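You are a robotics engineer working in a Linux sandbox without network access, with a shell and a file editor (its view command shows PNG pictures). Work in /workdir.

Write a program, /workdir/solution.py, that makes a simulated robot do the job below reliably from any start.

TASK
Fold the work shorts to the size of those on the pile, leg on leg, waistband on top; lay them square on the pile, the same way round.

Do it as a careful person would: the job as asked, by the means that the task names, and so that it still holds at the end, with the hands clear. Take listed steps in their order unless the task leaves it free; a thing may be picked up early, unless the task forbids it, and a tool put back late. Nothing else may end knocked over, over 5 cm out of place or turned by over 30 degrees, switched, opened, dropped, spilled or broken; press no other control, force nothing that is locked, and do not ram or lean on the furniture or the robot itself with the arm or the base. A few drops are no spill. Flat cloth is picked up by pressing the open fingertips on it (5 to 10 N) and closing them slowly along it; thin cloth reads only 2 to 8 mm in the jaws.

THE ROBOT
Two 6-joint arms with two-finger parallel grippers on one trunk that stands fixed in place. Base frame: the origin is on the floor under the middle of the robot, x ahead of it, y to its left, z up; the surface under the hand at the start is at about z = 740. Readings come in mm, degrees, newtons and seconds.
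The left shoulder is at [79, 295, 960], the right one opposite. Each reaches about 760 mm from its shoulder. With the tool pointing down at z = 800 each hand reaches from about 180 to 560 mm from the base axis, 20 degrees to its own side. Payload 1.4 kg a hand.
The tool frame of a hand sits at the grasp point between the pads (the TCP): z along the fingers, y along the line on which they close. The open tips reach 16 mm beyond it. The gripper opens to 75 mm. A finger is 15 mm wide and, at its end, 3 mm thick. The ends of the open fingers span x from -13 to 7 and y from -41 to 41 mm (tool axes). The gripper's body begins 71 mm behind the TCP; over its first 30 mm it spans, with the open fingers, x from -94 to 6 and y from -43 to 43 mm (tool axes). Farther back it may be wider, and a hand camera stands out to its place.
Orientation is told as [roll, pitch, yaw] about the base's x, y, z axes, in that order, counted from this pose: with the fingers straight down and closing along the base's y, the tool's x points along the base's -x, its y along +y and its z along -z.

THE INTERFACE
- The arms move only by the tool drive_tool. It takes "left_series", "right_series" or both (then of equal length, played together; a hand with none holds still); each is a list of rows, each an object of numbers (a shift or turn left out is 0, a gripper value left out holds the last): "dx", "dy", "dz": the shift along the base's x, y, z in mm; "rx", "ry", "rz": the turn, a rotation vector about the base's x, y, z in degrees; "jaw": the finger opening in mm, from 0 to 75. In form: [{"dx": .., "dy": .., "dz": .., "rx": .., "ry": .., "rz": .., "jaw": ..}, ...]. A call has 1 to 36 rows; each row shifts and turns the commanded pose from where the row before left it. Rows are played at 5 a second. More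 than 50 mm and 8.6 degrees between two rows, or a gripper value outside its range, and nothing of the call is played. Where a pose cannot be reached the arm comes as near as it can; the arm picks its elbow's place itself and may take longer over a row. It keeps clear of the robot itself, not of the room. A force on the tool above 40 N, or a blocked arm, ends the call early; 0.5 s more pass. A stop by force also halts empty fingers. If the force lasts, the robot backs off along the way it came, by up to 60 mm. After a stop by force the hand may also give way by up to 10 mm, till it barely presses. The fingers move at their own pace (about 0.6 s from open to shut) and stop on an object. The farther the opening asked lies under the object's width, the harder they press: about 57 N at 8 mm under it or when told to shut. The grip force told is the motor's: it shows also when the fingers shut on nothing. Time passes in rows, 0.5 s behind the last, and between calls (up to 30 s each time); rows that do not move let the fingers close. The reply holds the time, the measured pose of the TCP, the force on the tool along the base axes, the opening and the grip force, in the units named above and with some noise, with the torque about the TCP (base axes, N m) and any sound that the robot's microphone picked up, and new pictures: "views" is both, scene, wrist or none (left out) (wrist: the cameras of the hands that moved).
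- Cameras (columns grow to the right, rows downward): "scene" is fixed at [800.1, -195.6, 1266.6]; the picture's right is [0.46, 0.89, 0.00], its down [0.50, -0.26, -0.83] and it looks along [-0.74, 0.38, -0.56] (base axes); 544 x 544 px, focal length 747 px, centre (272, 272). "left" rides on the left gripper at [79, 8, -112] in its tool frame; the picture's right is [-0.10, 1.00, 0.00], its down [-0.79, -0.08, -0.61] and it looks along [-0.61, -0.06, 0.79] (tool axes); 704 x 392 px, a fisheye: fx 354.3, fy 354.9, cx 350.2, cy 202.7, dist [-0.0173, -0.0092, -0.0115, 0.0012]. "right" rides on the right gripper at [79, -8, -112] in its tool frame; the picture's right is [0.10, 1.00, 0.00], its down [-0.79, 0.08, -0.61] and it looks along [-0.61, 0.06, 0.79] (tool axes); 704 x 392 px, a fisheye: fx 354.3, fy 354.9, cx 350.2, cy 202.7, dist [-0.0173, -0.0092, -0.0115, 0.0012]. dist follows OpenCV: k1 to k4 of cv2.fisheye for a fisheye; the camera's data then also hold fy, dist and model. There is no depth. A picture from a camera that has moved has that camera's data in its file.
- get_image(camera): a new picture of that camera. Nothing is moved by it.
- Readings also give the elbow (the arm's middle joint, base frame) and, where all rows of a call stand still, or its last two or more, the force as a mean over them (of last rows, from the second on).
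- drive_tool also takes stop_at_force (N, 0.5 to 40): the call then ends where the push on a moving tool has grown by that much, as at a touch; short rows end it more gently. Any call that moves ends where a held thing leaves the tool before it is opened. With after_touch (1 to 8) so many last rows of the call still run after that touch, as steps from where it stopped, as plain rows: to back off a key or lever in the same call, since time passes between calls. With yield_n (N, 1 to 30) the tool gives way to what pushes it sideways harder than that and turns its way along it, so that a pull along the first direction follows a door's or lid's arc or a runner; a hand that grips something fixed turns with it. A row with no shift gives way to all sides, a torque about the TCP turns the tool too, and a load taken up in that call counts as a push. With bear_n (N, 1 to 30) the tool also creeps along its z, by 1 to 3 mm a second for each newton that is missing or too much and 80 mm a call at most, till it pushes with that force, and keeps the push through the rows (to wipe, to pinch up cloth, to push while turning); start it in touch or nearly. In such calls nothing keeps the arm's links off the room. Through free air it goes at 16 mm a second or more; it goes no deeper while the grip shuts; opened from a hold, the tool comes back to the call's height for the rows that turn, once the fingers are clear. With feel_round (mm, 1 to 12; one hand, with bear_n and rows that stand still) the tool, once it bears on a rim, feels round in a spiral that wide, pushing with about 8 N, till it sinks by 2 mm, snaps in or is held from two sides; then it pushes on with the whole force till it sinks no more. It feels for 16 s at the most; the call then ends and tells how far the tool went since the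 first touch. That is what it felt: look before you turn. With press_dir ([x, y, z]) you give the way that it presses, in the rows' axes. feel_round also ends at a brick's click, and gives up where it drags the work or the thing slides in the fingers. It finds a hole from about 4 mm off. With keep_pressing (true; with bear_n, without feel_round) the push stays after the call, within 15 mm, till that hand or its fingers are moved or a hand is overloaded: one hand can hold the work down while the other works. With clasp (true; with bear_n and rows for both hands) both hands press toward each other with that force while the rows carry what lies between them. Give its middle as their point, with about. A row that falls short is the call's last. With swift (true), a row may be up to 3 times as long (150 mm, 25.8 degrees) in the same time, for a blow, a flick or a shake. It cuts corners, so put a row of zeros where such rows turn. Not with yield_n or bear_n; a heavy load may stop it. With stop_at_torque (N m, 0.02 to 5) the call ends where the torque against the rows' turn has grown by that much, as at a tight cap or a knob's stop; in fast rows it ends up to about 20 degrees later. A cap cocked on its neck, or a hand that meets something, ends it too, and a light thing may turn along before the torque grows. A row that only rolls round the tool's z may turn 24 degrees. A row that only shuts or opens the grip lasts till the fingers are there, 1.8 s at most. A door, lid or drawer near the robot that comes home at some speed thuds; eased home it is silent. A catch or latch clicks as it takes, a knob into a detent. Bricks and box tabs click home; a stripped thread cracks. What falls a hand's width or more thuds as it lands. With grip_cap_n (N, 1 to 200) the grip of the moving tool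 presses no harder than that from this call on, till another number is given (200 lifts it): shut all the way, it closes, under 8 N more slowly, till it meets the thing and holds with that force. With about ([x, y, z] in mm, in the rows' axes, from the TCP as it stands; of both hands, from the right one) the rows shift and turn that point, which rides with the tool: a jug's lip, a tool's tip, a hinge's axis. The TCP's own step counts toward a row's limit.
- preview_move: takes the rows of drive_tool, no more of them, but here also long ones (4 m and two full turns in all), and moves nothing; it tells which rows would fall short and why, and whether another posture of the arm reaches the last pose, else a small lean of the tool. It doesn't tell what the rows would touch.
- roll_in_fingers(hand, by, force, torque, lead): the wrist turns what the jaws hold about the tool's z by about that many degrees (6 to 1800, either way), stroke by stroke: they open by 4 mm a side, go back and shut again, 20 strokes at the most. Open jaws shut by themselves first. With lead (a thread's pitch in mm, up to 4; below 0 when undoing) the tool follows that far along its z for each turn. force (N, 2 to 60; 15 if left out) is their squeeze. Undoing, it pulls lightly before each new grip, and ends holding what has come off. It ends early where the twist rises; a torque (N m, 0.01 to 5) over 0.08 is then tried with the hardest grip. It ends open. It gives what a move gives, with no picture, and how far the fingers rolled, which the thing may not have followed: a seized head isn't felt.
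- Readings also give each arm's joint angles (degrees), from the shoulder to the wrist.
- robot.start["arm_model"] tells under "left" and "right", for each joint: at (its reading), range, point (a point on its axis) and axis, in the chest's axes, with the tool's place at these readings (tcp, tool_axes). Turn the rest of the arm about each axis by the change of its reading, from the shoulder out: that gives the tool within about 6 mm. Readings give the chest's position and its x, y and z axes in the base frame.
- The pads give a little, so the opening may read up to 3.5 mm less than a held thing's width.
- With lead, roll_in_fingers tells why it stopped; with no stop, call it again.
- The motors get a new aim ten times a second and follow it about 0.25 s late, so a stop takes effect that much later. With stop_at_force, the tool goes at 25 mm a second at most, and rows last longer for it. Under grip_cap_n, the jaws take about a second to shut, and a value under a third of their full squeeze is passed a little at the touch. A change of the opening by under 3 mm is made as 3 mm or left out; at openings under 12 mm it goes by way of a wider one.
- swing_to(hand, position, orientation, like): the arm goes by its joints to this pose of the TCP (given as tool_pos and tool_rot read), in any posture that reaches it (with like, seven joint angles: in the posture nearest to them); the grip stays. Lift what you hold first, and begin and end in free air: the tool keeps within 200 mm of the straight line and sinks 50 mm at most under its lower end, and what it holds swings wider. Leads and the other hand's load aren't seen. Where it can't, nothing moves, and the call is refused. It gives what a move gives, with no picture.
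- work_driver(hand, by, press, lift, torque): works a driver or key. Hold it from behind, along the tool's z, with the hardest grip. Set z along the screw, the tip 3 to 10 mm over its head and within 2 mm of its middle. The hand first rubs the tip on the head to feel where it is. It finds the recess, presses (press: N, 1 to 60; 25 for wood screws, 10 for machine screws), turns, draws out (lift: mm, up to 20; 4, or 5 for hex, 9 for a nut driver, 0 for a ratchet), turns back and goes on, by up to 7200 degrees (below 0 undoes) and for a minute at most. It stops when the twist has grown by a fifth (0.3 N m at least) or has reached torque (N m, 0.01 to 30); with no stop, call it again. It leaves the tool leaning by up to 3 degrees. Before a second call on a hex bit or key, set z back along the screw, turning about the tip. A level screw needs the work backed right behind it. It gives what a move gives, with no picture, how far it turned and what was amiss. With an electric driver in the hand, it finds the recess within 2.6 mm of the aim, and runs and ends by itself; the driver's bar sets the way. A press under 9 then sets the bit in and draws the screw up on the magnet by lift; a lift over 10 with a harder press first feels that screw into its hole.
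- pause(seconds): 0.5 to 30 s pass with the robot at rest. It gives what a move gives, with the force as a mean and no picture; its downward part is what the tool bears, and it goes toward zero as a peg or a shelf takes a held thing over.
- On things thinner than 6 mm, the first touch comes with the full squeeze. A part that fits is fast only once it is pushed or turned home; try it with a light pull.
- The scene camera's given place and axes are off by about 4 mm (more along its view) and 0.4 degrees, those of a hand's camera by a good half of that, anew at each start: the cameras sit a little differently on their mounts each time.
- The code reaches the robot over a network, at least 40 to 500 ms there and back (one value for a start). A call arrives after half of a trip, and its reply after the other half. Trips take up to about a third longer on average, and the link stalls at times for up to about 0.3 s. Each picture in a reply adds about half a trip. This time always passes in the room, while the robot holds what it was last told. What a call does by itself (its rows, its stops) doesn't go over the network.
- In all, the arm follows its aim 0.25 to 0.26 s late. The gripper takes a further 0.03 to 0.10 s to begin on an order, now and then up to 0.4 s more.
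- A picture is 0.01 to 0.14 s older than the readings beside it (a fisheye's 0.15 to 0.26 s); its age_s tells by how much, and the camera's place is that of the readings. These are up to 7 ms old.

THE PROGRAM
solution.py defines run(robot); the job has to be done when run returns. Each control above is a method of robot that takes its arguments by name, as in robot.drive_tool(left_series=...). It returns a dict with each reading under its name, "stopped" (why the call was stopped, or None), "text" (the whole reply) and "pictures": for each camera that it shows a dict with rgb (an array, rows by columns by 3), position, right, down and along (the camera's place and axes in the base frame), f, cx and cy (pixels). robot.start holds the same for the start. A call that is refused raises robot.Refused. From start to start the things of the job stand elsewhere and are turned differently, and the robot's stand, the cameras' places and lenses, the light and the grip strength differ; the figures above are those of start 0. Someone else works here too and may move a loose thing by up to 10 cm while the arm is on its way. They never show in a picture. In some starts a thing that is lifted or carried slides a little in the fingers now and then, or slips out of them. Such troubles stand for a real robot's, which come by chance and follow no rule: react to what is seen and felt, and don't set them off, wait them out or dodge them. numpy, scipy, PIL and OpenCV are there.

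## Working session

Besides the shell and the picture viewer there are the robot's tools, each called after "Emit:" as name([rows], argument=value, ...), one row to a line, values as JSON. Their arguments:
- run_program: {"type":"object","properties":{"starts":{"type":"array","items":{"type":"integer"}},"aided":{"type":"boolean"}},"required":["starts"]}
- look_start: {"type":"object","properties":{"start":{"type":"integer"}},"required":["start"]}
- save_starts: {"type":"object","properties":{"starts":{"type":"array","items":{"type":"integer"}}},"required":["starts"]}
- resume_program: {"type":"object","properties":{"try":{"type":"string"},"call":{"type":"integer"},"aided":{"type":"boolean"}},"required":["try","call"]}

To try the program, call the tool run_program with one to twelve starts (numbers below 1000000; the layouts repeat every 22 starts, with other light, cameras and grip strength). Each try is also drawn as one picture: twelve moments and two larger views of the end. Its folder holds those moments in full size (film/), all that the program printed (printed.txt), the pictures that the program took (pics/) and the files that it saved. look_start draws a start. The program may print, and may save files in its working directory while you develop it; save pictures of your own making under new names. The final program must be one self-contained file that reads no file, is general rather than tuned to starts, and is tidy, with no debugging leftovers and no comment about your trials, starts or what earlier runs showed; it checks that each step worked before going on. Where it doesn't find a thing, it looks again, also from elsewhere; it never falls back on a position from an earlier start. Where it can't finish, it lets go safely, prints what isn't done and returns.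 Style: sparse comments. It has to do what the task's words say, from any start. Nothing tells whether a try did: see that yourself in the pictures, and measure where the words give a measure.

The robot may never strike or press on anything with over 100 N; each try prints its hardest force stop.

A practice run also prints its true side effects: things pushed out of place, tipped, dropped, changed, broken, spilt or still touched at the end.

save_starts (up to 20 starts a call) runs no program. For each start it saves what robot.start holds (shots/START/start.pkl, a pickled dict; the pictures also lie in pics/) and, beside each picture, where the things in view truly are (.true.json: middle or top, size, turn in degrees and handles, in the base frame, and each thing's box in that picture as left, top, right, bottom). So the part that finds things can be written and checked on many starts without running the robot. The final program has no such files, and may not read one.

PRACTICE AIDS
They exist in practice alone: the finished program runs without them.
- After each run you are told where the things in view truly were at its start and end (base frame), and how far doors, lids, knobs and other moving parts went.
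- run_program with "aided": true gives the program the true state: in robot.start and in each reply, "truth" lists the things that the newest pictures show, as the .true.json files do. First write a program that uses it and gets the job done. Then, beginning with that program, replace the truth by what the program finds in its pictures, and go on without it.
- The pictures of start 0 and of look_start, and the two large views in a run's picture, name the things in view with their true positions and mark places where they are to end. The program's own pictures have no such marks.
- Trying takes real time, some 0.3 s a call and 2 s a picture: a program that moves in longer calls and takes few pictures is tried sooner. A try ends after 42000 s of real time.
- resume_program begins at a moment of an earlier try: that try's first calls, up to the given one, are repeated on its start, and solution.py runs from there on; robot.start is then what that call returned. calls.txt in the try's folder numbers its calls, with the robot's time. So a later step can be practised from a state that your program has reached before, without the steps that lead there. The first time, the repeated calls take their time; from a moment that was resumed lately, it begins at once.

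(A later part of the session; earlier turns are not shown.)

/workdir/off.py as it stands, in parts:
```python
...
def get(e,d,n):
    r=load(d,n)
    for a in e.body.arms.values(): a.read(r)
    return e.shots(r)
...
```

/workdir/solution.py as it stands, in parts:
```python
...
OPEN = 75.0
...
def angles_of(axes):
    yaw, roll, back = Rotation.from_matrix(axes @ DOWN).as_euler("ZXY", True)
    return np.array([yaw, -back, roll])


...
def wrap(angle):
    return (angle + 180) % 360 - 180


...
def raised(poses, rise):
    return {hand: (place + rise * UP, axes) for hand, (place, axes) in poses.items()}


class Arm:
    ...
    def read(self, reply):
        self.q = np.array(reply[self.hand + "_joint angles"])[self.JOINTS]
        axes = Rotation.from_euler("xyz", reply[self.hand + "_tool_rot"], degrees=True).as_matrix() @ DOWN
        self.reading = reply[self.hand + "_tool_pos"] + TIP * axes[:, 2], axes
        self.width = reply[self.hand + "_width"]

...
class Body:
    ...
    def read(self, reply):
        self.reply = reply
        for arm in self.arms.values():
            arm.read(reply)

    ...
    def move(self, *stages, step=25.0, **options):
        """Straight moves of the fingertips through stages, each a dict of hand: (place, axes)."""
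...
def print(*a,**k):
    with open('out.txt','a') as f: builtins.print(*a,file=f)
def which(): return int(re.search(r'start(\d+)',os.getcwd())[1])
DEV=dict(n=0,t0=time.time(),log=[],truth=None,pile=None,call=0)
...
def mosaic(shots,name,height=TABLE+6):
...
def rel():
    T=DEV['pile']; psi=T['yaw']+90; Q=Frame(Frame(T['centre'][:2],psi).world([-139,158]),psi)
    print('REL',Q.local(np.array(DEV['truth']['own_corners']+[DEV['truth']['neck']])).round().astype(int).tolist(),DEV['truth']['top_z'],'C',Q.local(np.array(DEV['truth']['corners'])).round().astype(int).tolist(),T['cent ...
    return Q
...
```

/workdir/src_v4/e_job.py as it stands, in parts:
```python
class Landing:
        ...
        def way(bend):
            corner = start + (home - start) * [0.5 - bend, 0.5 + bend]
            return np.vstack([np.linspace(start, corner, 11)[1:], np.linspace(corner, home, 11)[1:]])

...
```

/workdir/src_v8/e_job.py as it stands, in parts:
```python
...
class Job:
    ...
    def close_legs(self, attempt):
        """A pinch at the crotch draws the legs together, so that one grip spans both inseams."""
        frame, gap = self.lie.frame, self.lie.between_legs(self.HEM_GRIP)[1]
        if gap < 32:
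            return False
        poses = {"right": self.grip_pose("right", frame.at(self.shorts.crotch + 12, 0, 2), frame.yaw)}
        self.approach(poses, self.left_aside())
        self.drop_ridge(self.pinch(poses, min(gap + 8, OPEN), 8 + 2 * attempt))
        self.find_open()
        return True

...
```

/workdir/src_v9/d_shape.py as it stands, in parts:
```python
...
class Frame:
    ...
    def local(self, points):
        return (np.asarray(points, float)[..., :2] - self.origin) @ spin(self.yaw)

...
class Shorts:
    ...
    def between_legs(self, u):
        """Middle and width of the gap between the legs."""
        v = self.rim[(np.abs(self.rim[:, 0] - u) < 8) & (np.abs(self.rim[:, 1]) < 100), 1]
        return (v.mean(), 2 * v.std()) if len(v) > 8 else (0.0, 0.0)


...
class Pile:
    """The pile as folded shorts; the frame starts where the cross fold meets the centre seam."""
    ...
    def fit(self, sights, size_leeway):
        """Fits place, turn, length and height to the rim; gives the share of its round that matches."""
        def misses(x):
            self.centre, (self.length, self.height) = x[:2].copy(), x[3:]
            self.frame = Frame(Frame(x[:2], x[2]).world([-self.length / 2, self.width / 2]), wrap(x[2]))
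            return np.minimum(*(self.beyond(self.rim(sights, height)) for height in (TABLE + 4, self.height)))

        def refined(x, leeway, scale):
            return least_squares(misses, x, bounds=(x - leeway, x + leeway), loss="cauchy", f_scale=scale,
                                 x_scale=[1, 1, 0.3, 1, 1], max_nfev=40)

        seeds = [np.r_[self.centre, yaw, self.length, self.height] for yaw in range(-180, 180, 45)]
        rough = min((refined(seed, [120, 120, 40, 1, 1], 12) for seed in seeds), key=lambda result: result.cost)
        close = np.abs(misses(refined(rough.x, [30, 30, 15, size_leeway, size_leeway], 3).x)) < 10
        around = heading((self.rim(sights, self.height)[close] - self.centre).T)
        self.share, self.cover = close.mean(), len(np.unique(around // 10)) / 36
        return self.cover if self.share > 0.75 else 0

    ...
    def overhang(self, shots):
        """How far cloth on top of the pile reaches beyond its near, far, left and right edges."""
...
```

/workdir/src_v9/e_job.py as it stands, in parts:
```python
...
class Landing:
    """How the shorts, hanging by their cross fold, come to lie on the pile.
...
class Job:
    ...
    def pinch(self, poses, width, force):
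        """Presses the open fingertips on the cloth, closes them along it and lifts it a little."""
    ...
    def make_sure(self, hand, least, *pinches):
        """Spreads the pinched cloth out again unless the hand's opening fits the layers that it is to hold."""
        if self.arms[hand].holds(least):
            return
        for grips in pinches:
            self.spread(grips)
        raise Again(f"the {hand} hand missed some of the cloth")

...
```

```bash
cd /workdir && cat src/e_*.py
```

```text
def across(body, line, span, rise, roll=35):
    """Poses of both hands on the cross fold, the left one at the line's origin."""
    return body.pair_like((line.at(0, 0, rise), line.yaw - 90, 46, roll), (line.at(0, -span, rise), line.yaw - 90, 0, roll),
                          width=35, costs=(1.5, 1.5, 0.3))


class Landing:
    """How the shorts, hanging by their cross fold, come to lie on the pile.

    They are laid partly on the pile along a line that the left arm can follow, swung square
    about the left hand, and drawn home by the right hand alone, which they follow like a cart.
    """

    RUN, LOW, REACH = 280.0, 27.0, 762.0
    AXLE = np.array([0.62, -0.285])

    def __init__(self, body, pile, home, span, lengths):
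        self.body, self.frame, self.home, self.span = body, pile.frame, np.array(home), span
        self.top = pile.height + 11 - TABLE
        self.drawbar = self.AXLE * [pile.length, pile.width] - self.home
        for _, *choice in sorted(self.choices(), key=lambda choice: choice[0])[:20]:
            try:
                self.plan(*choice, *lengths)
                return
            except Trouble:
                continue
        raise Trouble("the pile is out of reach")

    def choices(self):
        """Ways within the arms' length: cost, end of the laying line, its turn after the swing, and the way home."""
        left, right = (self.body.arms[hand].base for hand in HANDS)
        for draw in range(60, 271, 15):
            for aside in range(-20, draw // 2, 5):
                start = self.home + spin(heading(self.drawbar)) @ [draw, aside]
                for slew in range(0, 60, 2):
                    # The cloth trails the hands, so they swing a little past square.
                    past = -min(slew / 8, 3.5)
                    line = Frame(self.frame.world(start + spin(past) @ [0, self.span]), self.frame.yaw + slew)
                    ends = line.world([[0, 0], [self.RUN, 0], [self.RUN, -self.span]])
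                    spare = self.REACH - np.linalg.norm(ends - [left, left, right], axis=1)
                    if spare.min() > 0:
                        strain = max(slew - 30, 0) + 0.3 * max(17 - spare[0], 0) + max(270 - line.origin[0], 0)
                        detour, way = min((self.way_home(start, bend) for bend in np.arange(-0.3, 0.8, 0.1)), key=lambda x: x[0])
                        yield slew + draw / 8 + strain + detour, line, self.frame.yaw + past, way
                        break

    def way_home(self, start, bend):
        """A bent way for the right hand, and its cost, which grows if the shorts would end askew."""
        corner = start + (self.home - start) * [0.5 - bend, 0.5 + bend]
        way = np.vstack([np.linspace(start, corner, 11)[1:], np.linspace(corner, self.home, 11)[1:]])
        axle = start + self.drawbar
        for point in way:
            axle = point + (axle - point) * np.linalg.norm(self.drawbar) / np.linalg.norm(axle - point)
        return 12 * abs(heading(axle - self.home) - heading(self.drawbar)) + 70 * bend ** 2, way[4::5]

    def plan(self, line, swung, way, waist, legs):
        low = self.top + self.LOW
        profile = [(self.RUN, waist - 2), (self.RUN, waist - 42), (250, waist - 72), (210, legs - 44), (165, legs - 66),
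                   (120, legs - 94), (70, 80), (30, 45), (0, self.LOW)]
        self.laying = [across(self.body, Frame(line.world([run, 0]), line.yaw), self.span, self.top + rise)
                       for run, rise in profile]
        self.squaring = [across(self.body, Frame(line.origin, yaw), self.span, low) for yaw in np.linspace(line.yaw, swung, 5)[1:]]
        self.drawing = [self.drawn_to(self.frame.at(*point, low)) for point in way]
        self.info = line.origin, wrap(line.yaw - self.frame.yaw), self.frame.local(self.squaring[-1]["right"][0]) - self.home, way[1] - self.home

    def drawn_to(self, place):
        return {"right": self.body.arms["right"].pose_like(place, self.frame.yaw - 90, 0, 35, width=35, costs=(1, 1, 0.5))}


class Job:
    SURVEY = [((520, 200, 935), -20, 20), ((300, 450, 960), -5, -8), ((310, 230, 960), -95, 0)]
    HEM_GRIP, WAIST_GRIP, HOVER = 62.0, 33.0, 45.0
    SKEW, OFF, HEM_OFF, LEAST = 5.0, -3.0, 2.0, 2.8
    HOME = np.array([32.0, -20.0])
    MORE, ROLL, CROTCH, HOIST, HEM_W = 20, 1, 12, 52, 72

    def __init__(self, robot):
        self.body = Body(robot)
        self.arms, self.eyes = self.body.arms, Eyes(self.body)
        self.left_to_do = "the shorts are neither folded nor on the pile"

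    def run(self):
        self.survey()
        self.persist(self.fold_lengthwise, self.find_open)
        self.find_halved()
        self.left_to_do = "the shorts lie leg on leg but are not folded across or on the pile"
        self.persist(self.fold_across, self.find_halved)
        self.inspect()

    def persist(self, step, find):
        for attempt in range(3):
            try:
                return step(attempt)
            except Again as reason:
                print(f"Once more: {reason}.")
                find()
        step(3)

    # Looking

    def pictures(self):
        return [self.eyes.locate(shot) for shot in self.eyes.shots()]

    def look(self, *stations):
        shots = []
        for station in stations:
            poses = {hand: self.arms[hand].pose_like(*view, width=OPEN) for hand, view in station.items()}
            self.body.swing(poses, jaw=14, views="both", rest=1)
            shots += self.pictures()
        return shots

    def look_over(self, centre, attempt):
        x, y = np.clip(centre, [400, -120], [500, 150]) + np.multiply(attempt, [-15, 0])
        side, z = 200 + 35 * attempt, 975 + 20 * attempt
        return self.look({"left": ((x + 45, y + side, z), -28, 0), "right": ((x + 45, y - side, z), 28, 0)},
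                         {"left": ((x - 110, y + side, z), -88, -8), "right": ((x - 110, y - side - 30, z), 88, -8)})

    def look_at_pile(self, attempt=0):
        x, y = max(self.pile_centre[0], 300) + 20 * attempt, self.pile_centre[1]
        places = [(x, max(y + side, self.arms["right"].wall + 200), 990 + 20 * attempt) for side in (120, -50)]
        shots = self.look(*({"right": (place, -90, -25)} for place in places))
        return [shot for shot in shots if shot.arm is self.arms["right"]]

    def survey(self):
        shots = self.eyes.shots()
        for (x, y, z), yaw, lean in self.SURVEY:
            self.body.swing({"left": ((x, y, z), aim(yaw, lean)), "right": ((x, -y, z), aim(-yaw, lean))},
                            views="both" if y > 400 else "wrist", rest=1)
            shots += self.eyes.shots()
        self.eyes.calibrate(shots)
        self.arms["right"].wall = table_end(shots)
        pieces = patches(*cloth_map(shots))
        if len(pieces) < 2:
            shots = self.look_over((450, 120), 1) + self.look_over((450, -120), 2)
            pieces = patches(*cloth_map(shots))
        if len(pieces) < 2:
            raise Trouble("the shorts and their pile are not both to be seen")
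        self.centre, self.pile_centre = (cells.mean(axis=0) for cells, _ in pieces[:2])
        self.shorts = None
        self.find_open(shots)

    def find_open(self, shots=()):
        for attempt in range(3):
            pieces = patches(*cloth_map(shots or self.look_over(self.centre, attempt)))
            shots = ()
            if not pieces:
                continue
            cells, self.rim = pieces[0]
            self.centre, self.lie = cells.mean(axis=0), Shorts(cells, self.rim)
            if self.lie.flat:
                self.shorts = self.shorts or self.lie
                return
        raise Trouble("the shorts are not seen to lie open and flat")

    def find_halved(self):
        shorts = self.shorts
        seam = np.arange(shorts.crotch, shorts.length)
        outline = np.vstack([shorts.rim[shorts.rim[:, 1] < 0], np.c_[seam, 0 * seam]])
        for attempt in range(3):
            centre = self.half.world(outline.mean(axis=0))
            pieces = patches(*cloth_map(self.look_over(centre, attempt)))
            if not pieces:
                continue
            cells, self.rim = min(pieces, key=lambda piece: np.linalg.norm(piece[0].mean(axis=0) - centre))
            guess = Frame(self.half.origin + cells.mean(axis=0) - centre, self.half.yaw)
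            self.half, self.share = fit_outline(outline, self.rim, guess)
            if self.share > 0.7:
                u, v = self.half.local(self.rim).T
                self.ends = np.percentile(u[np.abs(v + 110) < 50], [20, 80])
                return
        raise Trouble("the legs do not lie on each other")

    def find_pile(self):
        for attempt in range(3):
            self.pile = Pile(self.shorts, self.look_at_pile(attempt), self.pile_centre)
            self.pile_centre = self.pile.centre
            if self.pile.found:
                return
        raise Trouble("the pile's edges are not to be made out")

    def pile_moved(self):
        """Takes up the pile's new place if the last pictures show it elsewhere."""
        shots = [shot for shot in self.pictures() if shot.arm is self.arms["right"]]
        seen = Pile(self.shorts, shots, self.pile_centre, self.pile)
        corners = [[0, 0], [self.pile.length, -self.pile.width]]
        if not seen.found or np.abs(seen.frame.world(corners) - self.pile.frame.world(corners)).max() < 16:
            return False
        self.pile, self.pile_centre = seen, seen.centre
        return True

    # Gripping

    def grip_pose(self, hand, place, yaw, lean=0.0, roll=0.0):
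        return self.arms[hand].pose_like(place, yaw, lean, roll, width=OPEN, costs=(4, 1, 0), rise=self.HOVER)

    def clear_of(self, poses, aside):
        return {hand: self.arms[hand].pose_like(place + [0, aside if hand == "left" else -aside, 130],
                                                *angles_of(axes) * [1, 0.7, 1], width=OPEN)
                for hand, (place, axes) in poses.items()}

    def approach(self, poses, others=None):
        """Hovers over the grips and makes sure that the cloth still lies where it was seen."""
        high = self.clear_of(poses, 50)
        self.body.swing({**high, **(others or {})}, jaw=OPEN)
        self.body.swing(raised(poses, self.HOVER), views="both", rest=1)
        blue, seen = cloth_map(self.pictures())
        away = cKDTree(self.rim).query(border(blue > 0, seen & (blue <= 0)))[0]
        self.away = away[away < 110]
        if len(self.away) > 150 and np.percentile(self.away, 45) > 12:
            self.body.swing(high)
            raise Again("the shorts have been moved")

    def pinch(self, poses, width, force):
        """Presses the open fingertips on the cloth, closes them along it and lifts it a little."""
        body = self.body
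        body.move(raised(poses, 18), step=15, jaw=width)
        body.settle(poses)
        body.move(poses, step=6, push=-2 * UP)
        body.press(poses, force)
        if not body.jaws(poses, np.multiply(width, [0.8, 0.6, 0.4, 0, 0]), tries=1):
            body.press(poses, force)
            body.jaws(poses, [0, 0])
        grips = {hand: (self.arms[hand].pose()[0], axes) for hand, (_, axes) in poses.items()}
        body.move(raised(grips, 30), step=10, push=1.5 * UP)
        return grips

    def make_sure(self, hand, least, *pinches):
        """Spreads the pinched cloth out again unless the hand's opening fits the layers that it is to hold."""
        if self.arms[hand].holds(least):
            return
        for grips in pinches:
            self.spread(grips)
        raise Again(f"the {hand} hand missed some of the cloth")

    def spread(self, grips):
        full = {hand: pose for hand, pose in grips.items() if self.arms[hand].holds()}
        if full:
            self.body.move(raised(full, 2), step=8, push=-2 * UP)
            self.body.press(full, 7)
        self.body.jaws(grips, [20, 40, 60, OPEN])
        self.body.move(raised(grips, self.HOVER), step=15, push=0 * UP)
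        self.body.swing(self.clear_of(grips, 90))

    def carry(self, *stages, **options):
        self.body.move(*stages, **options)
        for hand in stages[-1]:
            if not self.arms[hand].holds():
                raise Trouble(f"the cloth slipped from the {hand} hand")

    def drop_ridge(self, grips):
        self.body.move(raised(grips, 14), step=15, push=0 * UP)
        self.body.jaws(grips, [20, 40])
        self.body.move(raised(grips, 70))

    # Leg on leg

    def bring_near(self, attempt):
        """Draws the shorts toward the left arm till it reaches their waistband."""
        frame = self.lie.frame
        waist = frame.world([self.shorts.length - self.WAIST_GRIP, 0]) - self.arms["left"].base
        if np.linalg.norm(waist) < 672:
            return False
        way = spin(90 + np.clip(0.4 * (frame.origin[0] - 190), -20, 40))[:, 0]
        far = min(range(0, 300, 5), key=lambda length: max(np.linalg.norm(waist + length * way), 640))
        along, across = way @ spin(frame.yaw)
        u = np.clip(0.45 * self.shorts.length + 250 * along / across, 50, self.shorts.length - 50)
        poses = {"left": self.grip_pose("left", frame.at(u, self.lie.half_width(u) - 50, 2), frame.yaw)}
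        self.approach(poses)
        grips = self.pinch(poses, 60, 10 + 2 * attempt)
        self.make_sure("left", 2.8 if attempt < 2 else 1, grips)
        grips = {"left": self.arms["left"].pose_like(grips["left"][0] + np.r_[far * way, 0], *angles_of(poses["left"][1]), rise=70)}
        self.body.move(raised(grips, 25), step=15)
        self.drop_ridge(grips)
        self.centre = self.centre + far * way
        self.find_open()
        return True

    def left_aside(self):
        return {"left": self.arms["left"].pose_like((520, max(self.centre[1], 0) + 280, 920), -20, 30)}

    def close_legs(self, attempt):
        """A pinch at the crotch draws the legs together, so that one grip spans both inseams."""
        frame, gap = self.lie.frame, self.lie.between_legs(self.HEM_GRIP)[1]
        if gap < 32:
            return False
        poses = {"right": self.grip_pose("right", frame.at(self.shorts.crotch + self.CROTCH, 0, 2), frame.yaw)}
        self.approach(poses, self.left_aside())
        grips = self.pinch(poses, min(gap + self.MORE, OPEN), 8 + 2 * attempt)
        if self.HOIST:
            self.body.move(raised(grips, self.HOIST), step=10)
        self.drop_ridge(grips)
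        self.find_open()
        return True

    def grip_centre_seam(self, attempt):
        frame, force = self.lie.frame, 8 + 2 * attempt
        middle = self.lie.between_legs(self.HEM_GRIP)[0]
        hem = {"right": self.grip_pose("right", frame.at(self.HEM_GRIP, middle + self.HEM_OFF, 2), frame.yaw, 0, self.ROLL)}
        waist = {"left": self.grip_pose("left", frame.at(self.shorts.length - self.WAIST_GRIP, self.OFF, 2), frame.yaw, 30)}
        self.approach(hem, self.left_aside())
        hem = self.pinch(hem, self.HEM_W, force + 1)
        self.make_sure("right", 2.6, hem)

        # The right wrist leans away to let the left arm pass.
        place, (yaw, lean, _) = hem["right"][0] + 22 * UP, angles_of(hem["right"][1])
        passing = [self.arms["left"].joints_for(*raised(waist, rise)["left"]) for rise in (0, self.HOVER)]
        for roll in range(0, 41, 8):
            aside = self.arms["right"].pose_like(place, yaw, lean, roll)
            if min(self.body.gap({"left": q, "right": self.arms["right"].joints_for(*aside)}, 40) for q in passing) > 60:
                break
        self.body.move({"right": aside})
        self.body.swing(raised(waist, self.HOVER))
        waist = self.pinch(waist, OPEN, force)
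        self.make_sure("left", 4 if attempt < 2 else 1, waist, hem)
        return {**waist, **hem}, roll

    def fold_lengthwise(self, attempt):
        """Hangs the shorts by their centre seam and lays them down sideways, one leg on the other."""
        for prepare in (self.bring_near, self.close_legs):
            if prepare(attempt):
                prepare(attempt)
        grips, aside = self.grip_centre_seam(attempt)
        span = np.linalg.norm(grips["left"][0] - grips["right"][0]) - 3
        leans = {hand: angles_of(axes)[1] for hand, (_, axes) in grips.items()}
        hem = self.shorts.half_width(0) - 78
        waist = self.shorts.half_width(self.shorts.length) - 32

        def held(x, y, yaw, hem_rise, waist_rise, rolls=(0, 0)):
            line = Frame([x, y], yaw)
            far = line.at(np.sqrt(span ** 2 - (hem_rise - waist_rise) ** 2), 0, waist_rise)
            return self.body.pair_like((far, yaw - 9, min(leans["left"], 44), rolls[0]),
                                       (line.at(0, 0, hem_rise), yaw, leans["right"], rolls[1]), costs=(1, 1.5, 0.7))

        def laid(share, hem_rise, waist_rise, roll=0):
            return held(*first + share * (last - first), hem_rise, waist_rise, (roll, roll))

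        first, last = np.array([340.0, -270.0, 33.0]), np.array([245.0, 110.0, 26.0])
        x, y, _ = grips["right"][0]
        self.body.move(held(x + 10, y - 30, self.lie.frame.yaw + 6, 130, 110, (0, aside)),
                       held(x + 40, y - 90, 15, hem + 45, waist + 60, (0, aside)), laid(0, hem + 45, waist + 55), rest=2)
        hanging = all(arm.holds() for arm in self.arms.values())
        self.body.move(laid(0.03, hem + 35, waist + 36), laid(0.2, hem + 4, waist + 15), step=20)
        self.body.move(laid(0.42, hem - 32, waist - 2), laid(0.62, hem - 80, waist - 20), step=20)
        self.body.move(laid(0.78, hem - 145, waist - 62, -10), laid(0.91, 52, 50, -20), laid(1, 20, 20, -25), step=20, push=0 * UP)
        self.body.jaws(HANDS, [25, 50])
        self.body.move(laid(1.07, 28, 28, -20), laid(1.1, 100, 100, -10), step=20)
        self.half = Frame(Frame(last[:2], last[2]).world([-self.HEM_GRIP, 60]), last[2] - 5)
        if not hanging:
            print("The shorts slipped from a hand while they hung.")

    # Across, and onto the pile

    def fold_across(self, attempt):
        """Hangs the halved shorts by their cross fold and lays them on the pile, legs first."""
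        self.find_pile()
        half, body = self.half, self.body
        waist = self.pile.length - 14
        legs = self.shorts.length - waist
        fold, inset = self.ends.mean() + (legs - waist) / 2, 30 + 5 * attempt
        outer = inset + 15 - self.shorts.half_width(legs)
        poses = {"left": self.grip_pose("left", half.at(fold, -inset, 4), half.yaw - 90, 46),
                 "right": self.grip_pose("right", half.at(fold - self.SKEW, outer, 4), half.yaw - 90)}
        self.approach(poses)
        grips = self.pinch(poses, OPEN, 9 + 2 * attempt)
        self.make_sure("left", self.LEAST, grips)
        self.make_sure("right", 4.6 if attempt < 3 else 1, grips)

        place = grips["left"][0][:2]
        span = np.linalg.norm(place - grips["right"][0][:2]) - 1
        self.carry(across(body, Frame(place, half.yaw), span, 150, 5),
                   across(body, Frame(place + [20, -20], half.yaw), span, waist + 30, 20),
                   across(body, Frame(place + [130, -170], half.yaw), span, waist + 30, 20), step=20, views="wrist", rest=1)
        self.pile_moved()
        gathered = max(self.shorts.length - np.ptp(self.ends) - 15, 0)
        home = self.HOME + [0.4 * gathered, half.local(grips["right"][0])[1]]
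        landing = self.plan = Landing(body, self.pile, home, span, (waist, legs))
        self.carry(landing.laying[0], rest=2)
        self.left_to_do = "the folded shorts do not lie square on the pile"
        body.move(*landing.laying[1:-3], step=20)
        body.move(*landing.laying[-3:], step=20, push=0.4 * UP)
        body.move(*landing.squaring, step=12)
        self.release("left", landing.squaring[-1], [-12, 45, 18], [0, 90, 110])
        self.draw_home(landing)
        self.release("right", landing.drawing[-1], [-35, 0, 22], [-35, 20, 110])

    def draw_home(self, landing):
        arm = self.arms["right"]
        for stage in landing.drawing:
            goal = stage["right"][0]
            pull = goal - arm.aimed()[0]
            self.carry(stage, step=12, push=pull / np.linalg.norm(pull) + 0.4 * UP)
        for _ in range(2):
            short = (goal - arm.pose()[0]) * [1, 1, 0]
            if np.linalg.norm(short) > 4:
                self.carry(landing.drawn_to(arm.aimed()[0] + 0.8 * np.clip(short, -15, 15)))

    def release(self, hand, poses, *shifts):
        """Opens a hand and draws it off the fold by shifts along the pile's axes."""
        place, axes = poses[hand]
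        self.body.jaws([hand], [20, 35])
        places = place + np.array(shifts) @ turn([0, 0, self.pile.frame.yaw]).T
        self.body.move(*({hand: self.arms[hand].pose_like(spot, *angles_of(axes), width=35, costs=(1, 1, 0.5))} for spot in places),
                       step=20, push=0 * UP)

    def inspect(self):
        self.body.swing({"left": self.arms["left"].pose_like((400, 150, 960), -30, 10)})
        shots = self.look_at_pile()
        self.body.swing({"right": self.arms["right"].pose_like((330, -200, 990), 0, 0)})
        overhang = self.out = self.pile.overhang(shots)
        self.shots = shots
        if overhang is None:
            raise Trouble("the pile is not to be seen")
        if overhang.max() > 25:
            raise Trouble(f"they reach {overhang.max():.0f} mm beyond its edge")


def run(robot):
    job = Job(robot)
    try:
        job.run()
        print("The shorts are folded and lie on the pile.")
    except (Trouble, robot.Refused) as trouble:
        print(f"Not done: {job.left_to_do} ({trouble}).")
        job.body.let_go()
```

```bash
cd /workdir && cat src/dev.py exp.py; cat rep.sh; cat ends2.py; cat t42.py; cat dry.py
```

```text
import time, pickle, os, re, builtins
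np.set_printoptions(precision=1,suppress=True,linewidth=200)
def print(*a,**k):
    with open('out.txt','a') as f: builtins.print(*a,file=f)
def which(): return int(re.search(r'start(\d+)',os.getcwd())[1])
DEV=dict(n=0,t0=time.time(),log=[],truth=None,pile=None,call=0)
def dev_keep(r,body=None):
    if r.get('pictures'):
        pickle.dump(dict(body.reply if body else {},**r),open(f"rep{DEV['call']:03d}.pkl",'wb'))
    for t in r.get('truth') or []:
        if t.get('name')=='work shorts': DEV['truth']=t; print('   T',np.int32(t['own_corners']).tolist(),'neck',np.int32(t['neck']),'top',t['top_z'],'open',t['lies_open'])
        elif t['centre'][2]>756: DEV['pile']=t
_drive=Body.drive; _init=Body.__init__
def dev_init(s,robot):
    _init(s,robot); dev_keep(robot.start)
def dev_drive(s,series,**o):
    st={h:(s.arms[h].goal.copy(),s.arms[h].command.copy(),s.arms[h].push.copy()) for h in HANDS}
    ok=_drive(s,series,**o); r=s.reply; DEV['call']+=1
    print(f"#{DEV['call']} t {r['t']} real {time.time()-DEV['t0']:.0f} rows {len(next(iter(series.values())))} gap {s.gap({h:a.q for h,a in s.arms.items()},max(a.width for a in s.arms.values())):.0f}",(r['stopped'] or '')[:150])
    for h in series:
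        a=s.arms[h]; p,R=a.pose(); g,G,_=a.true_chain(st[h][0])
        print(f"    {h[0]} {p} err{p-g}{turn_vector(R@G.T)} F{r[h+'_contact_force']} w{r[h+'_width']} g{r[h+'_finger_force']}")
    for l in r['text'].split('\n'):
        if 'reach' in l or 'sound' in l or 'heard' in l: print('    !!',l[:220])
    DEV['log'].append(dict({k:v for k,v in r.items() if k!='pictures'},st=st,series=series,o=o)); pickle.dump(DEV['log'],open('log.pkl','wb'))
    dev_keep(r)
    return ok
Body.drive=dev_drive; Body.__init__=dev_init
def final_look(j,poses):
    S=[]
    for g in poses:
        j.body.swing({h:j.arms[h].pose_like(*v,width=75) for h,v in g.items()},jaw={h:14 for h in g},views='both',rest=1); S+=j.look()
    return S
def mosaic(shots,name,height=TABLE+6):
    G=np.dstack(np.meshgrid(np.arange(850,100,-1.),np.arange(500,-850,-1.),indexing='ij'))
    acc=np.zeros(G.shape[:2]+(3,)); tot=np.zeros(G.shape[:2])
    for s in shots:
        clear=cv2.morphologyEx((s.cloth|s.wood).astype(np.uint8),cv2.MORPH_CLOSE,np.ones((11,11)))
        clear=cv2.erode(cv2.morphologyEx(clear,cv2.MORPH_OPEN,np.ones((9,9))),np.ones((5,5)))
        rise=s.place[2]-height; far=((G-s.place[:2])**2).sum(2)+rise**2
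        w=s.from_above(clear,G,height)*(rise**2/far)**14
        acc+=w[...,None]*s.from_above(s.rgb,G,height); tot+=w
    im=(acc/np.maximum(tot,1e-300)[...,None]).astype(np.uint8)[...,::-1].copy()
    for x in range(200,850,100):
        for y in range(-800,500,100): cv2.circle(im,(500-y,850-x),2,(0,255,255) if y else (0,0,255),-1)
    cv2.imwrite(name,im)
def resumed(robot,d,call):
    d='/workdir/runs/'+d; now=robot.start
    def load(n): return pickle.load(open(f'{d}/rep{n:03d}.pkl','rb'))
    class R:
        start=load(0)
        def __getattr__(s,n): return getattr(robot,n)
    j=Job(R()); shots=[]
    for n in range(4):
        r=load(n)
        for a in j.arms.values(): a.read(r)
        shots+=j.eyes.shots(r)
    j.eyes.calibrate(shots); j.first=shots
    L=pickle.load(open(d+'/log.pkl','rb'))[call-1]
    for h,a in j.arms.items():
        a.read(now); a.goal,a.command,a.push=L['st'][h]
    j.body.reply=now; dev_keep({'truth':L.get('truth')}); DEV['call']=call
    return j
def rel():
    T=DEV['pile']; psi=T['yaw']+90; Q=Frame(Frame(T['centre'][:2],psi).world([-139,158]),psi)
    print('REL',Q.local(np.array(DEV['truth']['own_corners']+[DEV['truth']['neck']])).round().astype(int).tolist(),DEV['truth']['top_z'],'C',Q.local(np.array(DEV['truth']['corners'])).round().astype(int).tolist(),T['centre'],T['yaw'])
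    return Q
VAR={}
def after(name,f):
    g=getattr(Job,name)
    def h(s,*a,**k):
        print('>>',name)
        try: r=g(s,*a,**k)
        except Trouble:
            if name in('inspect','find_halved'): f(s,None)
            raise
        f(s,r); return r
    setattr(Job,name,h)
def tr(F):
    T=DEV['truth']
    return (F.local(np.array(T['own_corners']+[T['neck']])).round().astype(int).tolist(),T['top_z']) if T else ''
def d_look(s,r): DEV['S']=r
def d_open(s,r):
    L=s.lie; print('OPEN',L.frame.origin,round(L.frame.yaw,1),'len',round(L.length),'crotch',round(L.crotch,1),'gap',np.array(L.between_legs(62)),'wall',s.arms['right'].wall,tr(L.frame))
    if DEV.get('S'): mosaic(DEV['S'],'open.png')
def d_half(s,r): print('HALF',s.half.origin,round(s.half.yaw,1),round(s.share,2),getattr(s,'ends',0),tr(s.half)); mosaic(DEV['S'],'half.png')
def d_pile(s,r):
    p=s.pile; print('PILE',p.centre,round(p.frame.yaw,1),'L',round(p.length),'h',round(p.height),round(p.share,2),round(p.cover,2),DEV['pile'] and (DEV['pile']['centre'],DEV['pile']['yaw']+90))
def d_end(s,r):
    mosaic(s.shots,'end.png',780); print('OUT',s.out,*(np.round(x) for x in s.plan.info),s.plan.home)
    if DEV['pile']: rel()
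after('look_over',d_look); after('find_open',d_open); after('find_halved',d_half); after('find_pile',d_pile); after('inspect',d_end)
after('approach',lambda s,r:print('AWAY',len(s.away),len(s.away) and np.percentile(s.away,[25,45,65])))
after('pinch',lambda s,r:print('GRIP',{h:(p.round().tolist(),angles_of(R).round().tolist(),s.arms[h].width) for h,(p,R) in r.items()}))
after('release',lambda s,r:DEV['pile'] and rel())
_run=run
def run(robot):
    for k,v in VAR.get(which(),{}).items(): setattr(Job if hasattr(Job,k) else Landing,k,v)
    try: _run(robot)
    except Exception:
        import traceback; print(traceback.format_exc()); raise

_pi=Pile.__init__
def pi(s,*a):
    _pi(s,*a)
    if len(a)>3: print('AGAIN',s.found,s.centre-a[3].centre,getattr(s,'share',0),getattr(s,'cover',0))
Pile.__init__=pi

_ms=Job.make_sure
def ms(s,hand,least,*p):
    if least==2.6:
        s.body.move(raised(p[0],31),views='wrist',rest=1); print('HEMPIC',0,DEV['call'])
    return _ms(s,hand,least,*p)
Job.make_sure=ms
VAR={n:dict(HEM_W=62) for n in range(297,330,2)}
for d in runs/$1_*; do echo "== $d $(cat $d/printed.txt | tr '\n' ' ' | cut -c1-400)"; grep -hE "^($2)" $d/out.txt | cut -c1-200; grep -h '!!' $d/out.txt | head -2; grep -h REL $d/out.txt | tail -1 | sed 's/\] \[[0-9]*\.0.*//'; done
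exec(open('t42.py').read().split("if __name__=='__main__':\n for")[0])
import glob
ims=[]
for d in sys.argv[1:]:
    if not os.path.exists(d+'/end.png'): continue
    L=pickle.load(open(d+'/log.pkl','rb')); Q=pileQ(L); S=1.15
    u,v=np.meshgrid(330-np.arange(int(380*S))/S,45-np.arange(int(405*S))/S,indexing='ij')
    W=Q.world(np.dstack([u,v])); im=cv2.remap(cv2.imread(d+'/end.png'),np.float32(500-W[...,1]),np.float32(850-W[...,0]),cv2.INTER_LINEAR)
    im=np.clip(im*1.4,0,255).astype(np.uint8)
    P=lambda p:(int((45-p[1])*S),int((330-p[0])*S))
    cv2.rectangle(im,P((0,0)),P((278,-317)),(0,255,0),1)
    t=[t for l in L for t in (l.get('truth') or []) if t['name']=='work shorts'][-1]
    for p,c in zip(Q.local(np.array(t['own_corners']+[t['neck']])),[(0,0,255),(0,160,255),(255,255,0),(255,0,255),(255,255,255)]): cv2.circle(im,P(p),3,c,-1)
    cv2.putText(im,d[14:]+' '+str(int(t['top_z'])),(5,15),0,.5,(0,255,255),1); ims.append(im)
while len(ims)%4: ims.append(ims[0]*0)
cv2.imwrite('tmp/a.png',np.vstack([np.hstack(ims[i:i+4]) for i in range(0,len(ims),4)]))
src=open('t40.py').read().split("if __name__")[0]; exec(src)
def I(x): return str(np.int32(np.round(x)).tolist()).replace(' ','')
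def pileQ(L):
    T=[t for l in L for t in (l.get('truth') or []) if t['name'].startswith('folded') and t['centre'][2]>756][-1]
    psi=T['yaw']+90; return Frame(Frame(T['centre'][:2],psi).world([-139,158]),psi)
if __name__=='__main__':
 for d in sys.argv[1:]:
    L=pickle.load(open(d+'/log.pkl','rb')); A=arms_of(d)
    ks=[i for i,l in enumerate(L) if jawrows(l,'left')==[20,35]]
    if not ks: continue
    k=ks[0]; e=[i for i,l in enumerate(L) if jawrows(l,'right')==[20,35]][0]
    g=[i for i,l in enumerate(L[:k]) if jawrows(l,'left')[-2:]==[0,0]][-1]
    Q=pileQ(L)
    def hands(l):
        for a in A.values(): a.read(l)
        return A['left'].pose()[0],A['right'].pose()[0]
    def show(l,F=None):
        p,q=hands(l); F=F or Frame(p[:2],heading(p-q)-90); t=cloth(l); c=np.array(t['own_corners'])
        return f"n{I(F.local(t['neck']))}w{I(F.local(c[2:].mean(0)))}h{I(F.local(c[:2].mean(0)))}"
    p,q=hands(L[g]); out=[f"grip s{np.linalg.norm(p-q):.0f} "+show(L[g-1])]
    for i in (k-2,k-1):
        p,q=hands(L[i]); out.append(f"L{I(np.r_[Q.local(p),p[2]])}R{I(np.r_[Q.local(q),q[2]])} {wrap(heading(p-q)-90-Q.yaw):.0f}d "+show(L[i]))
    p,q=hands(L[e-1]); out.append(f"R{I(Q.local(q))} "+show(L[e+1],Q))
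    print(d[5:8],d[14:],int(d[14:])%22,' | '.join(out))
# kinematic dry run of src/[a-e]: no cloth, no pictures
import sys,pickle,os,glob,json,builtins,inspect
src=''.join(open(f).read() for f in sorted(glob.glob('src/[a-e]_*.py')))
V=int(os.environ.get('V',0)); N=float(os.environ.get('N',0)); FAIL=eval(os.environ.get('FAIL','[]'))
PILES={1:(464,-594,-81),10:(422,-550,-102),17:(410,-508,-93),20:(405,-562,-92),3:(446,-542,-95),4:(412,-527,-80),14:(426,-531,-88),0:(331,-448,-99),2:(338,-514,-86),5:(372,-531,-76),6:(320,-429,-90),7:(433,-532,-96),8:(372,-511,-86),9:(437,-601,-93),11:(457,-582,-79),12:(361,-455,-94),13:(429,-529,-85),15:(315,-536,-96),16:(318,-520,-86),18:(374,-576,-91),19:(350,-551,-106),21:(396,-558,-82)}
for k0 in map(int,sys.argv[1:]):
    G={}; exec(src,G); np=G['np']; k=k0%22; np.set_printoptions(precision=0,suppress=True,linewidth=200); rng=np.random.default_rng(k0); Frame=G['Frame']
    st=pickle.load(open(f'shots/{k}/start.pkl','rb'))
    T=[t for f in glob.glob(f'shots/{k}/**/*.true.json',recursive=True) for t in (lambda j:j if isinstance(j,list) else j.get('things',j.get('truth')))(json.load(open(f))) if t['name']=='work shorts'][0]
    class R:
        start=st
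        class Refused(Exception): pass
    W=dict(o=np.array([T['own_corners'][0][0],T['neck'][1]])+N*rng.normal(size=2)*[2,2],gap=50,n=0,hold=None); wall=T['neck'][1]-765; low=dict(gap=(999,),clear=(999,),wall=(999,),far=(999,),jump=(0,))
    B=G['Body']; play=B.play
    def fplay(s,paths,**o):
        who='/'.join(f'{f.function}:{f.lineno}' for f in inspect.stack()[2:4])
        n=len(next(iter(paths.values()))); w=max([a.width for a in s.arms.values()]+[o.get('jaw') or 0])
        gs=[s.gap({h:paths[h][i] if h in paths else a.goal for h,a in s.arms.items()},w) for i in range(n)]
        cl=min(s.arms[h].clearance(*s.arms[h].true_chain(q)[:2],s.arms[h].width) for h in paths for q in paths[h])
        bl=[s.arms[h].balls(q+s.arms[h].offsets,s.arms[h].width) for h in paths for q in paths[h]]
        wl=min((c[:,1]-r).min() for c,r in bl)-wall; fw=945-max((c[:,0]+r).max() for c,r in bl)
        wr=min(s.arms[h].links(q+s.arms[h].offsets)[2][3,1] for h in paths for q in paths[h])-wall
        for key,v in dict(gap=min(gs),clear=cl,wall=min(wl,wr-75),far=fw).items(): low[key]=min(low[key],(round(v),who))
        if V: print('  play',n,who,'gap',round(min(gs)),round(gs[-1]),'clear',round(cl),'wall',round(wl),round(wr),*[f'{h[0]} {s.arms[h].true_chain(p[-1])[0]}{G["angles_of"](s.arms[h].true_chain(p[-1])[1])}' for h,p in paths.items()])
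        return play(s,paths,**o)
    def drive(s,series,**o):
        for h,rows in series.items():
            a=s.arms[h]; a.q=a.goal.copy()
            for r in rows: a.width=r.get('jaw',a.width)
            if rows[-1].get('jaw')==0:
                W['n']+=1; a.width=2 if W['n'] in FAIL else 5.5
                if h=='right': W['gap']=10
        return True
    B.play=fplay; B.drive=drive
    J=G['Job']; job=J(R)
    class Sh:
        rim=np.array([[0,-317.],[480,-197],[480,-1],[0,-35]])
        def __init__(s,*a):
            s.frame=Frame(job.centre-[220,0],N*rng.normal()); s.length=479; s.crotch=185; s.flat=1
        def half_width(s,u): return np.interp(u,[0,100,180,200,300,400,450,480],[317,311,295,285,267,223,199,197])
        def between_legs(s,u): return 0,W['gap']
    class Pi:
        found=1; overhang=lambda s,x:np.zeros(4); length=275; height=761; width=316
        def __init__(s,*a):
            if len(a)>3: s.found=0
            s.centre=np.array(PILES[k][:2])+[0,6]+N*rng.normal(size=2)*[2,2]; y=PILES[k][2]+90-1.4; s.frame=Frame(Frame(s.centre,y).world([-137.5,158]),y)
        def beyond(s,p): return np.zeros(300)
        def sights(s,*a): return np.zeros((300,3)),np.ones((300,3))
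        def rim(s,*a): return np.zeros((300,2))
    G['Shorts']=Sh; G['Pile']=Pi; G['cloth_map']=lambda *a:(np.zeros(G['GRID'].shape[:2]),np.zeros(G['GRID'].shape[:2],bool)); G['table_end']=lambda s:wall+N*rng.normal()*5+5
    def calib(s,*a):
        for arm in s.body.arms.values(): arm.set_offsets(N*rng.normal(size=6)*[.4,.3,1,4,2,3.5])
    G['Eyes'].shots=lambda s,*a:[]; G['Eyes'].calibrate=calib
    def patches(*a):
        c=job.half.world([325,-2]) if hasattr(job,'half') else getattr(job,'centre',W['o']+[220,0])
        return [(c[None],Frame([165,145],21).world([[0,-110]]*3+[[479,-110]]*3)),(np.array([PILES[k][:2]],float),np.zeros((2,2)))]
    G['patches']=patches; G['fit_outline']=lambda o,r,f:(Frame([165,145]+N*rng.normal(size=2)*7,21+N*rng.normal()*1.5),1)
    try: job.run()
    except G['Trouble'] as e: print('TROUBLE',e)
    p=getattr(job,'plan',None)
    print('START',k0,W['o'],PILES[k],*(np.round(x) for x in (p.info if p else [])),*[f'{a} {b}' for a,b in low.items() if b[0]<dict(gap=48,clear=4,wall=35,far=30,jump=-1)[a]],flush=True)
```

```bash
cd /workdir && python3 - <<'E'
import re
def sub(f,a,b,n=1):
    s=open(f).read(); assert s.count(a)>=1,(f,a); open(f,'w').write(s.replace(a,b))
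j='src/e_job.py'
sub(j,"""        self.info = line.origin, wrap(line.yaw - self.frame.yaw), self.frame.local(self.squaring[-1]["right"][0]) - self.home, way[1] - self.home
""","")
sub(j,"""    SKEW, OFF, HEM_OFF, LEAST = 5.0, -3.0, 2.0, 2.8
""","")
sub(j,"""    MORE, ROLL, CROTCH, HOIST, HEM_W = 20, 1, 12, 52, 72
""","")
sub(j,"""            self.half, self.share = fit_outline(outline, self.rim, guess)
            if self.share > 0.7:""","""            self.half, share = fit_outline(outline, self.rim, guess)
            if share > 0.7:""")
sub(j,"""        self.away = away[away < 110]
        if len(self.away) > 150 and np.percentile(self.away, 45) > 12:""","""        away = away[away < 110]
        if len(away) > 150 and np.percentile(away, 45) > 12:""")
sub(j,'''"""A pinch at the crotch draws the legs together, so that one grip spans both inseams."""''','''"""Lifting the crotch draws the inseams together, face to face, so that one grip takes both."""''')
sub(j,"self.shorts.crotch + self.CROTCH","self.shorts.crotch + 12")
sub(j,"min(gap + self.MORE, OPEN)","min(gap + 20, OPEN)")
sub(j,"""        if self.HOIST:
            self.body.move(raised(grips, self.HOIST), step=10)""","""        self.body.move(raised(grips, 52), step=10)""")
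sub(j,"middle + self.HEM_OFF, 2), frame.yaw, 0, self.ROLL)","middle + 2, 2), frame.yaw, roll=1)")
sub(j,"self.WAIST_GRIP, self.OFF, 2)","self.WAIST_GRIP, -3, 2)")
sub(j,"self.pinch(hem, self.HEM_W, force + 1)","self.pinch(hem, 72, force + 1)")
sub(j,"fold - self.SKEW","fold - 5")
sub(j,'self.make_sure("left", self.LEAST, grips)','self.make_sure("left", 2.8, grips)')
sub(j,"landing = self.plan = Landing","landing = Landing")
sub(j,"""overhang = self.out = self.pile.overhang(shots)
        self.shots = shots
""","""overhang = self.pile.overhang(shots)
""")
d='src/d_shape.py'
sub(d,"""        self.share, self.cover = close.mean(), len(np.unique(around // 10)) / 36
        return self.cover if self.share > 0.75 else 0""","""        return len(np.unique(around // 10)) / 36 if close.mean() > 0.75 else 0""")
E
cat > exp_main.py <<'E'
VAR={}
def after(name,f):
    g=getattr(Job,name)
    def h(s,*a,**k):
        print('>>',name)
        try: r=g(s,*a,**k)
        except Trouble:
            if name in('inspect','find_halved'): f(s,None)
            raise
        f(s,r); return r
    setattr(Job,name,h)
def tr(F):
    T=DEV['truth']
    return (F.local(np.array(T['own_corners']+[T['neck']])).round().astype(int).tolist(),T['top_z']) if T else ''
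_fo=fit_outline
def fit_outline(*a):
    r=_fo(*a); DEV['share']=r[1]; return r
_lp=Landing.plan
def lp(s,line,swung,way,*a):
    _lp(s,line,swung,way,*a); DEV['plan']=s
    s.info=line.origin, wrap(line.yaw - s.frame.yaw), s.frame.local(s.squaring[-1]["right"][0]) - s.home, way[1] - s.home
Landing.plan=lp
_ov=Pile.overhang
def ov(s,shots):
    DEV['shots']=shots; DEV['out']=_ov(s,shots); return DEV['out']
Pile.overhang=ov
_pf=Pile.fit
def pf(s,*a):
    s.cover=_pf(s,*a); return s.cover
Pile.fit=pf
def d_look(s,r): DEV['S']=r
def d_open(s,r):
    L=s.lie; print('OPEN',L.frame.origin,round(L.frame.yaw,1),'len',round(L.length),'crotch',round(L.crotch,1),'gap',np.array(L.between_legs(62)),'wall',s.arms['right'].wall,tr(L.frame))
    if DEV.get('S'): mosaic(DEV['S'],'open.png')
def d_half(s,r): print('HALF',s.half.origin,round(s.half.yaw,1),round(DEV.get('share',0),2),getattr(s,'ends',0),tr(s.half)); mosaic(DEV['S'],'half.png')
def d_pile(s,r):
    p=s.pile; print('PILE',p.centre,round(p.frame.yaw,1),'L',round(p.length),'h',round(p.height),0,round(p.cover,2),DEV['pile'] and (DEV['pile']['centre'],DEV['pile']['yaw']+90))
def d_end(s,r):
    mosaic(DEV['shots'],'end.png',780); print('OUT',DEV['out'],*(np.round(x) for x in DEV['plan'].info),DEV['plan'].home)
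    if DEV['pile']: rel()
after('look_over',d_look); after('find_open',d_open); after('find_halved',d_half); after('find_pile',d_pile); after('inspect',d_end)
after('pinch',lambda s,r:print('GRIP',{h:(p.round().tolist(),angles_of(R).round().tolist(),s.arms[h].width) for h,(p,R) in r.items()}))
after('release',lambda s,r:DEV['pile'] and rel())
_run=run
def run(robot):
    for k,v in VAR.get(which(),{}).items(): setattr(Job if hasattr(Job,k) else Landing,k,v)
    try: _run(robot)
    except Exception:
        import traceback; print(traceback.format_exc()); raise
_pi=Pile.__init__
def pi(s,*a):
    _pi(s,*a)
    if len(a)>3: print('AGAIN',s.found,s.centre-a[3].centre,getattr(s,'cover',0))
Pile.__init__=pi
E
cp exp_main.py exp.py
cat > fin.sh <<'E'
cat src/[a-e]_*.py > solution.py; python3 -m pyflakes solution.py 2>/dev/null; wc -l solution.py; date
E
sh fin.sh; python3 -c "import ast;ast.parse(open('solution.py').read())"; N=1 python3 dry.py 0 1 12 2>&1 | tail; cat t40.py | head -30; ls runs/040_start296
```

```text
1152 solution.py
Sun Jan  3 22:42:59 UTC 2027
START 0 [190.  80.] (331, -448, -99)
START 1 [241. -68.] (464, -594, -81)
START 12 [190.  82.] (361, -455, -94)
exec(open('off.py').read())
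def arms_of(d):
    f='tmp/off_'+d[5:]+'.pkl'
    if not os.path.exists(f): pickle.dump({h:a.offsets for h,a in setup(d,range(4))[0].arms.items()},open(f,'wb'))
    r=Fake(); r.start=load(d,0); b=Body(r)
    for h,o in pickle.load(open(f,'rb')).items(): b.arms[h].set_offsets(o)
    return b.arms
def cloth(l): return [t for t in l['truth'] if t['name']=='work shorts'][0]
def jawrows(l,h): return [r.get('jaw') for r in l['series'].get(h,[])]
if __name__=='__main__':
  for d in sys.argv[1:]:
    L=pickle.load(open(d+'/log.pkl','rb')); A=arms_of(d)
    ks=[i for i,l in enumerate(L) if jawrows(l,'left')==[25,50]]
    if not ks: continue
    k=[i for i,l in enumerate(L[:ks[0]]) if jawrows(l,'right')[-2:]==[0,0]][-1]
    w=[i for i,l in enumerate(L[:ks[0]]) if jawrows(l,'left')[-2:]==[0,0]][-1]
    a=A['right']; a.read(L[k-1]); p0,R0=a.pose(); a.read(L[k]); p1=a.pose()[0]
    c0,c1=np.array(cloth(L[k-1])['own_corners']),np.array(cloth(L[k])['own_corners'])
    b=A['left']; b.read(L[w]); c2=np.array(cloth(L[w])['own_corners'])
    e=np.array(cloth(L[ks[0]+1])['own_corners']); F=Frame(e[1,:2],20.7)
    print(d[5:],'before',np.array([c0[:2,1].mean()-p0[1],c0[0,1]-c0[1,1]]),'roll',angles_of(R0)[2].round(1),'after',np.array([c1[:2,1].mean()-p1[1],c1[0,1]-c1[1,1]]),L[k]['right_width'],'-> hem',F.local(e[0]),'| waist',(c2[2:,1].mean()-b.pose()[0][1]).round(),F.local(e[3])-F.local(e[2]))
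calls.txt
end.png
film
film.png
half.png
log.pkl
open.png
out.txt
pics
printed.txt
rep000.pkl
rep001.pkl
rep002.pkl
rep003.pkl
rep005.pkl
rep016.pkl
rep017.pkl
rep019.pkl
rep026.pkl
rep041.pkl
rep042.pkl
rep043.pkl
rep044.pkl
rep046.pkl
rep053.pkl
rep068.pkl
rep069.pkl
solution.py
```

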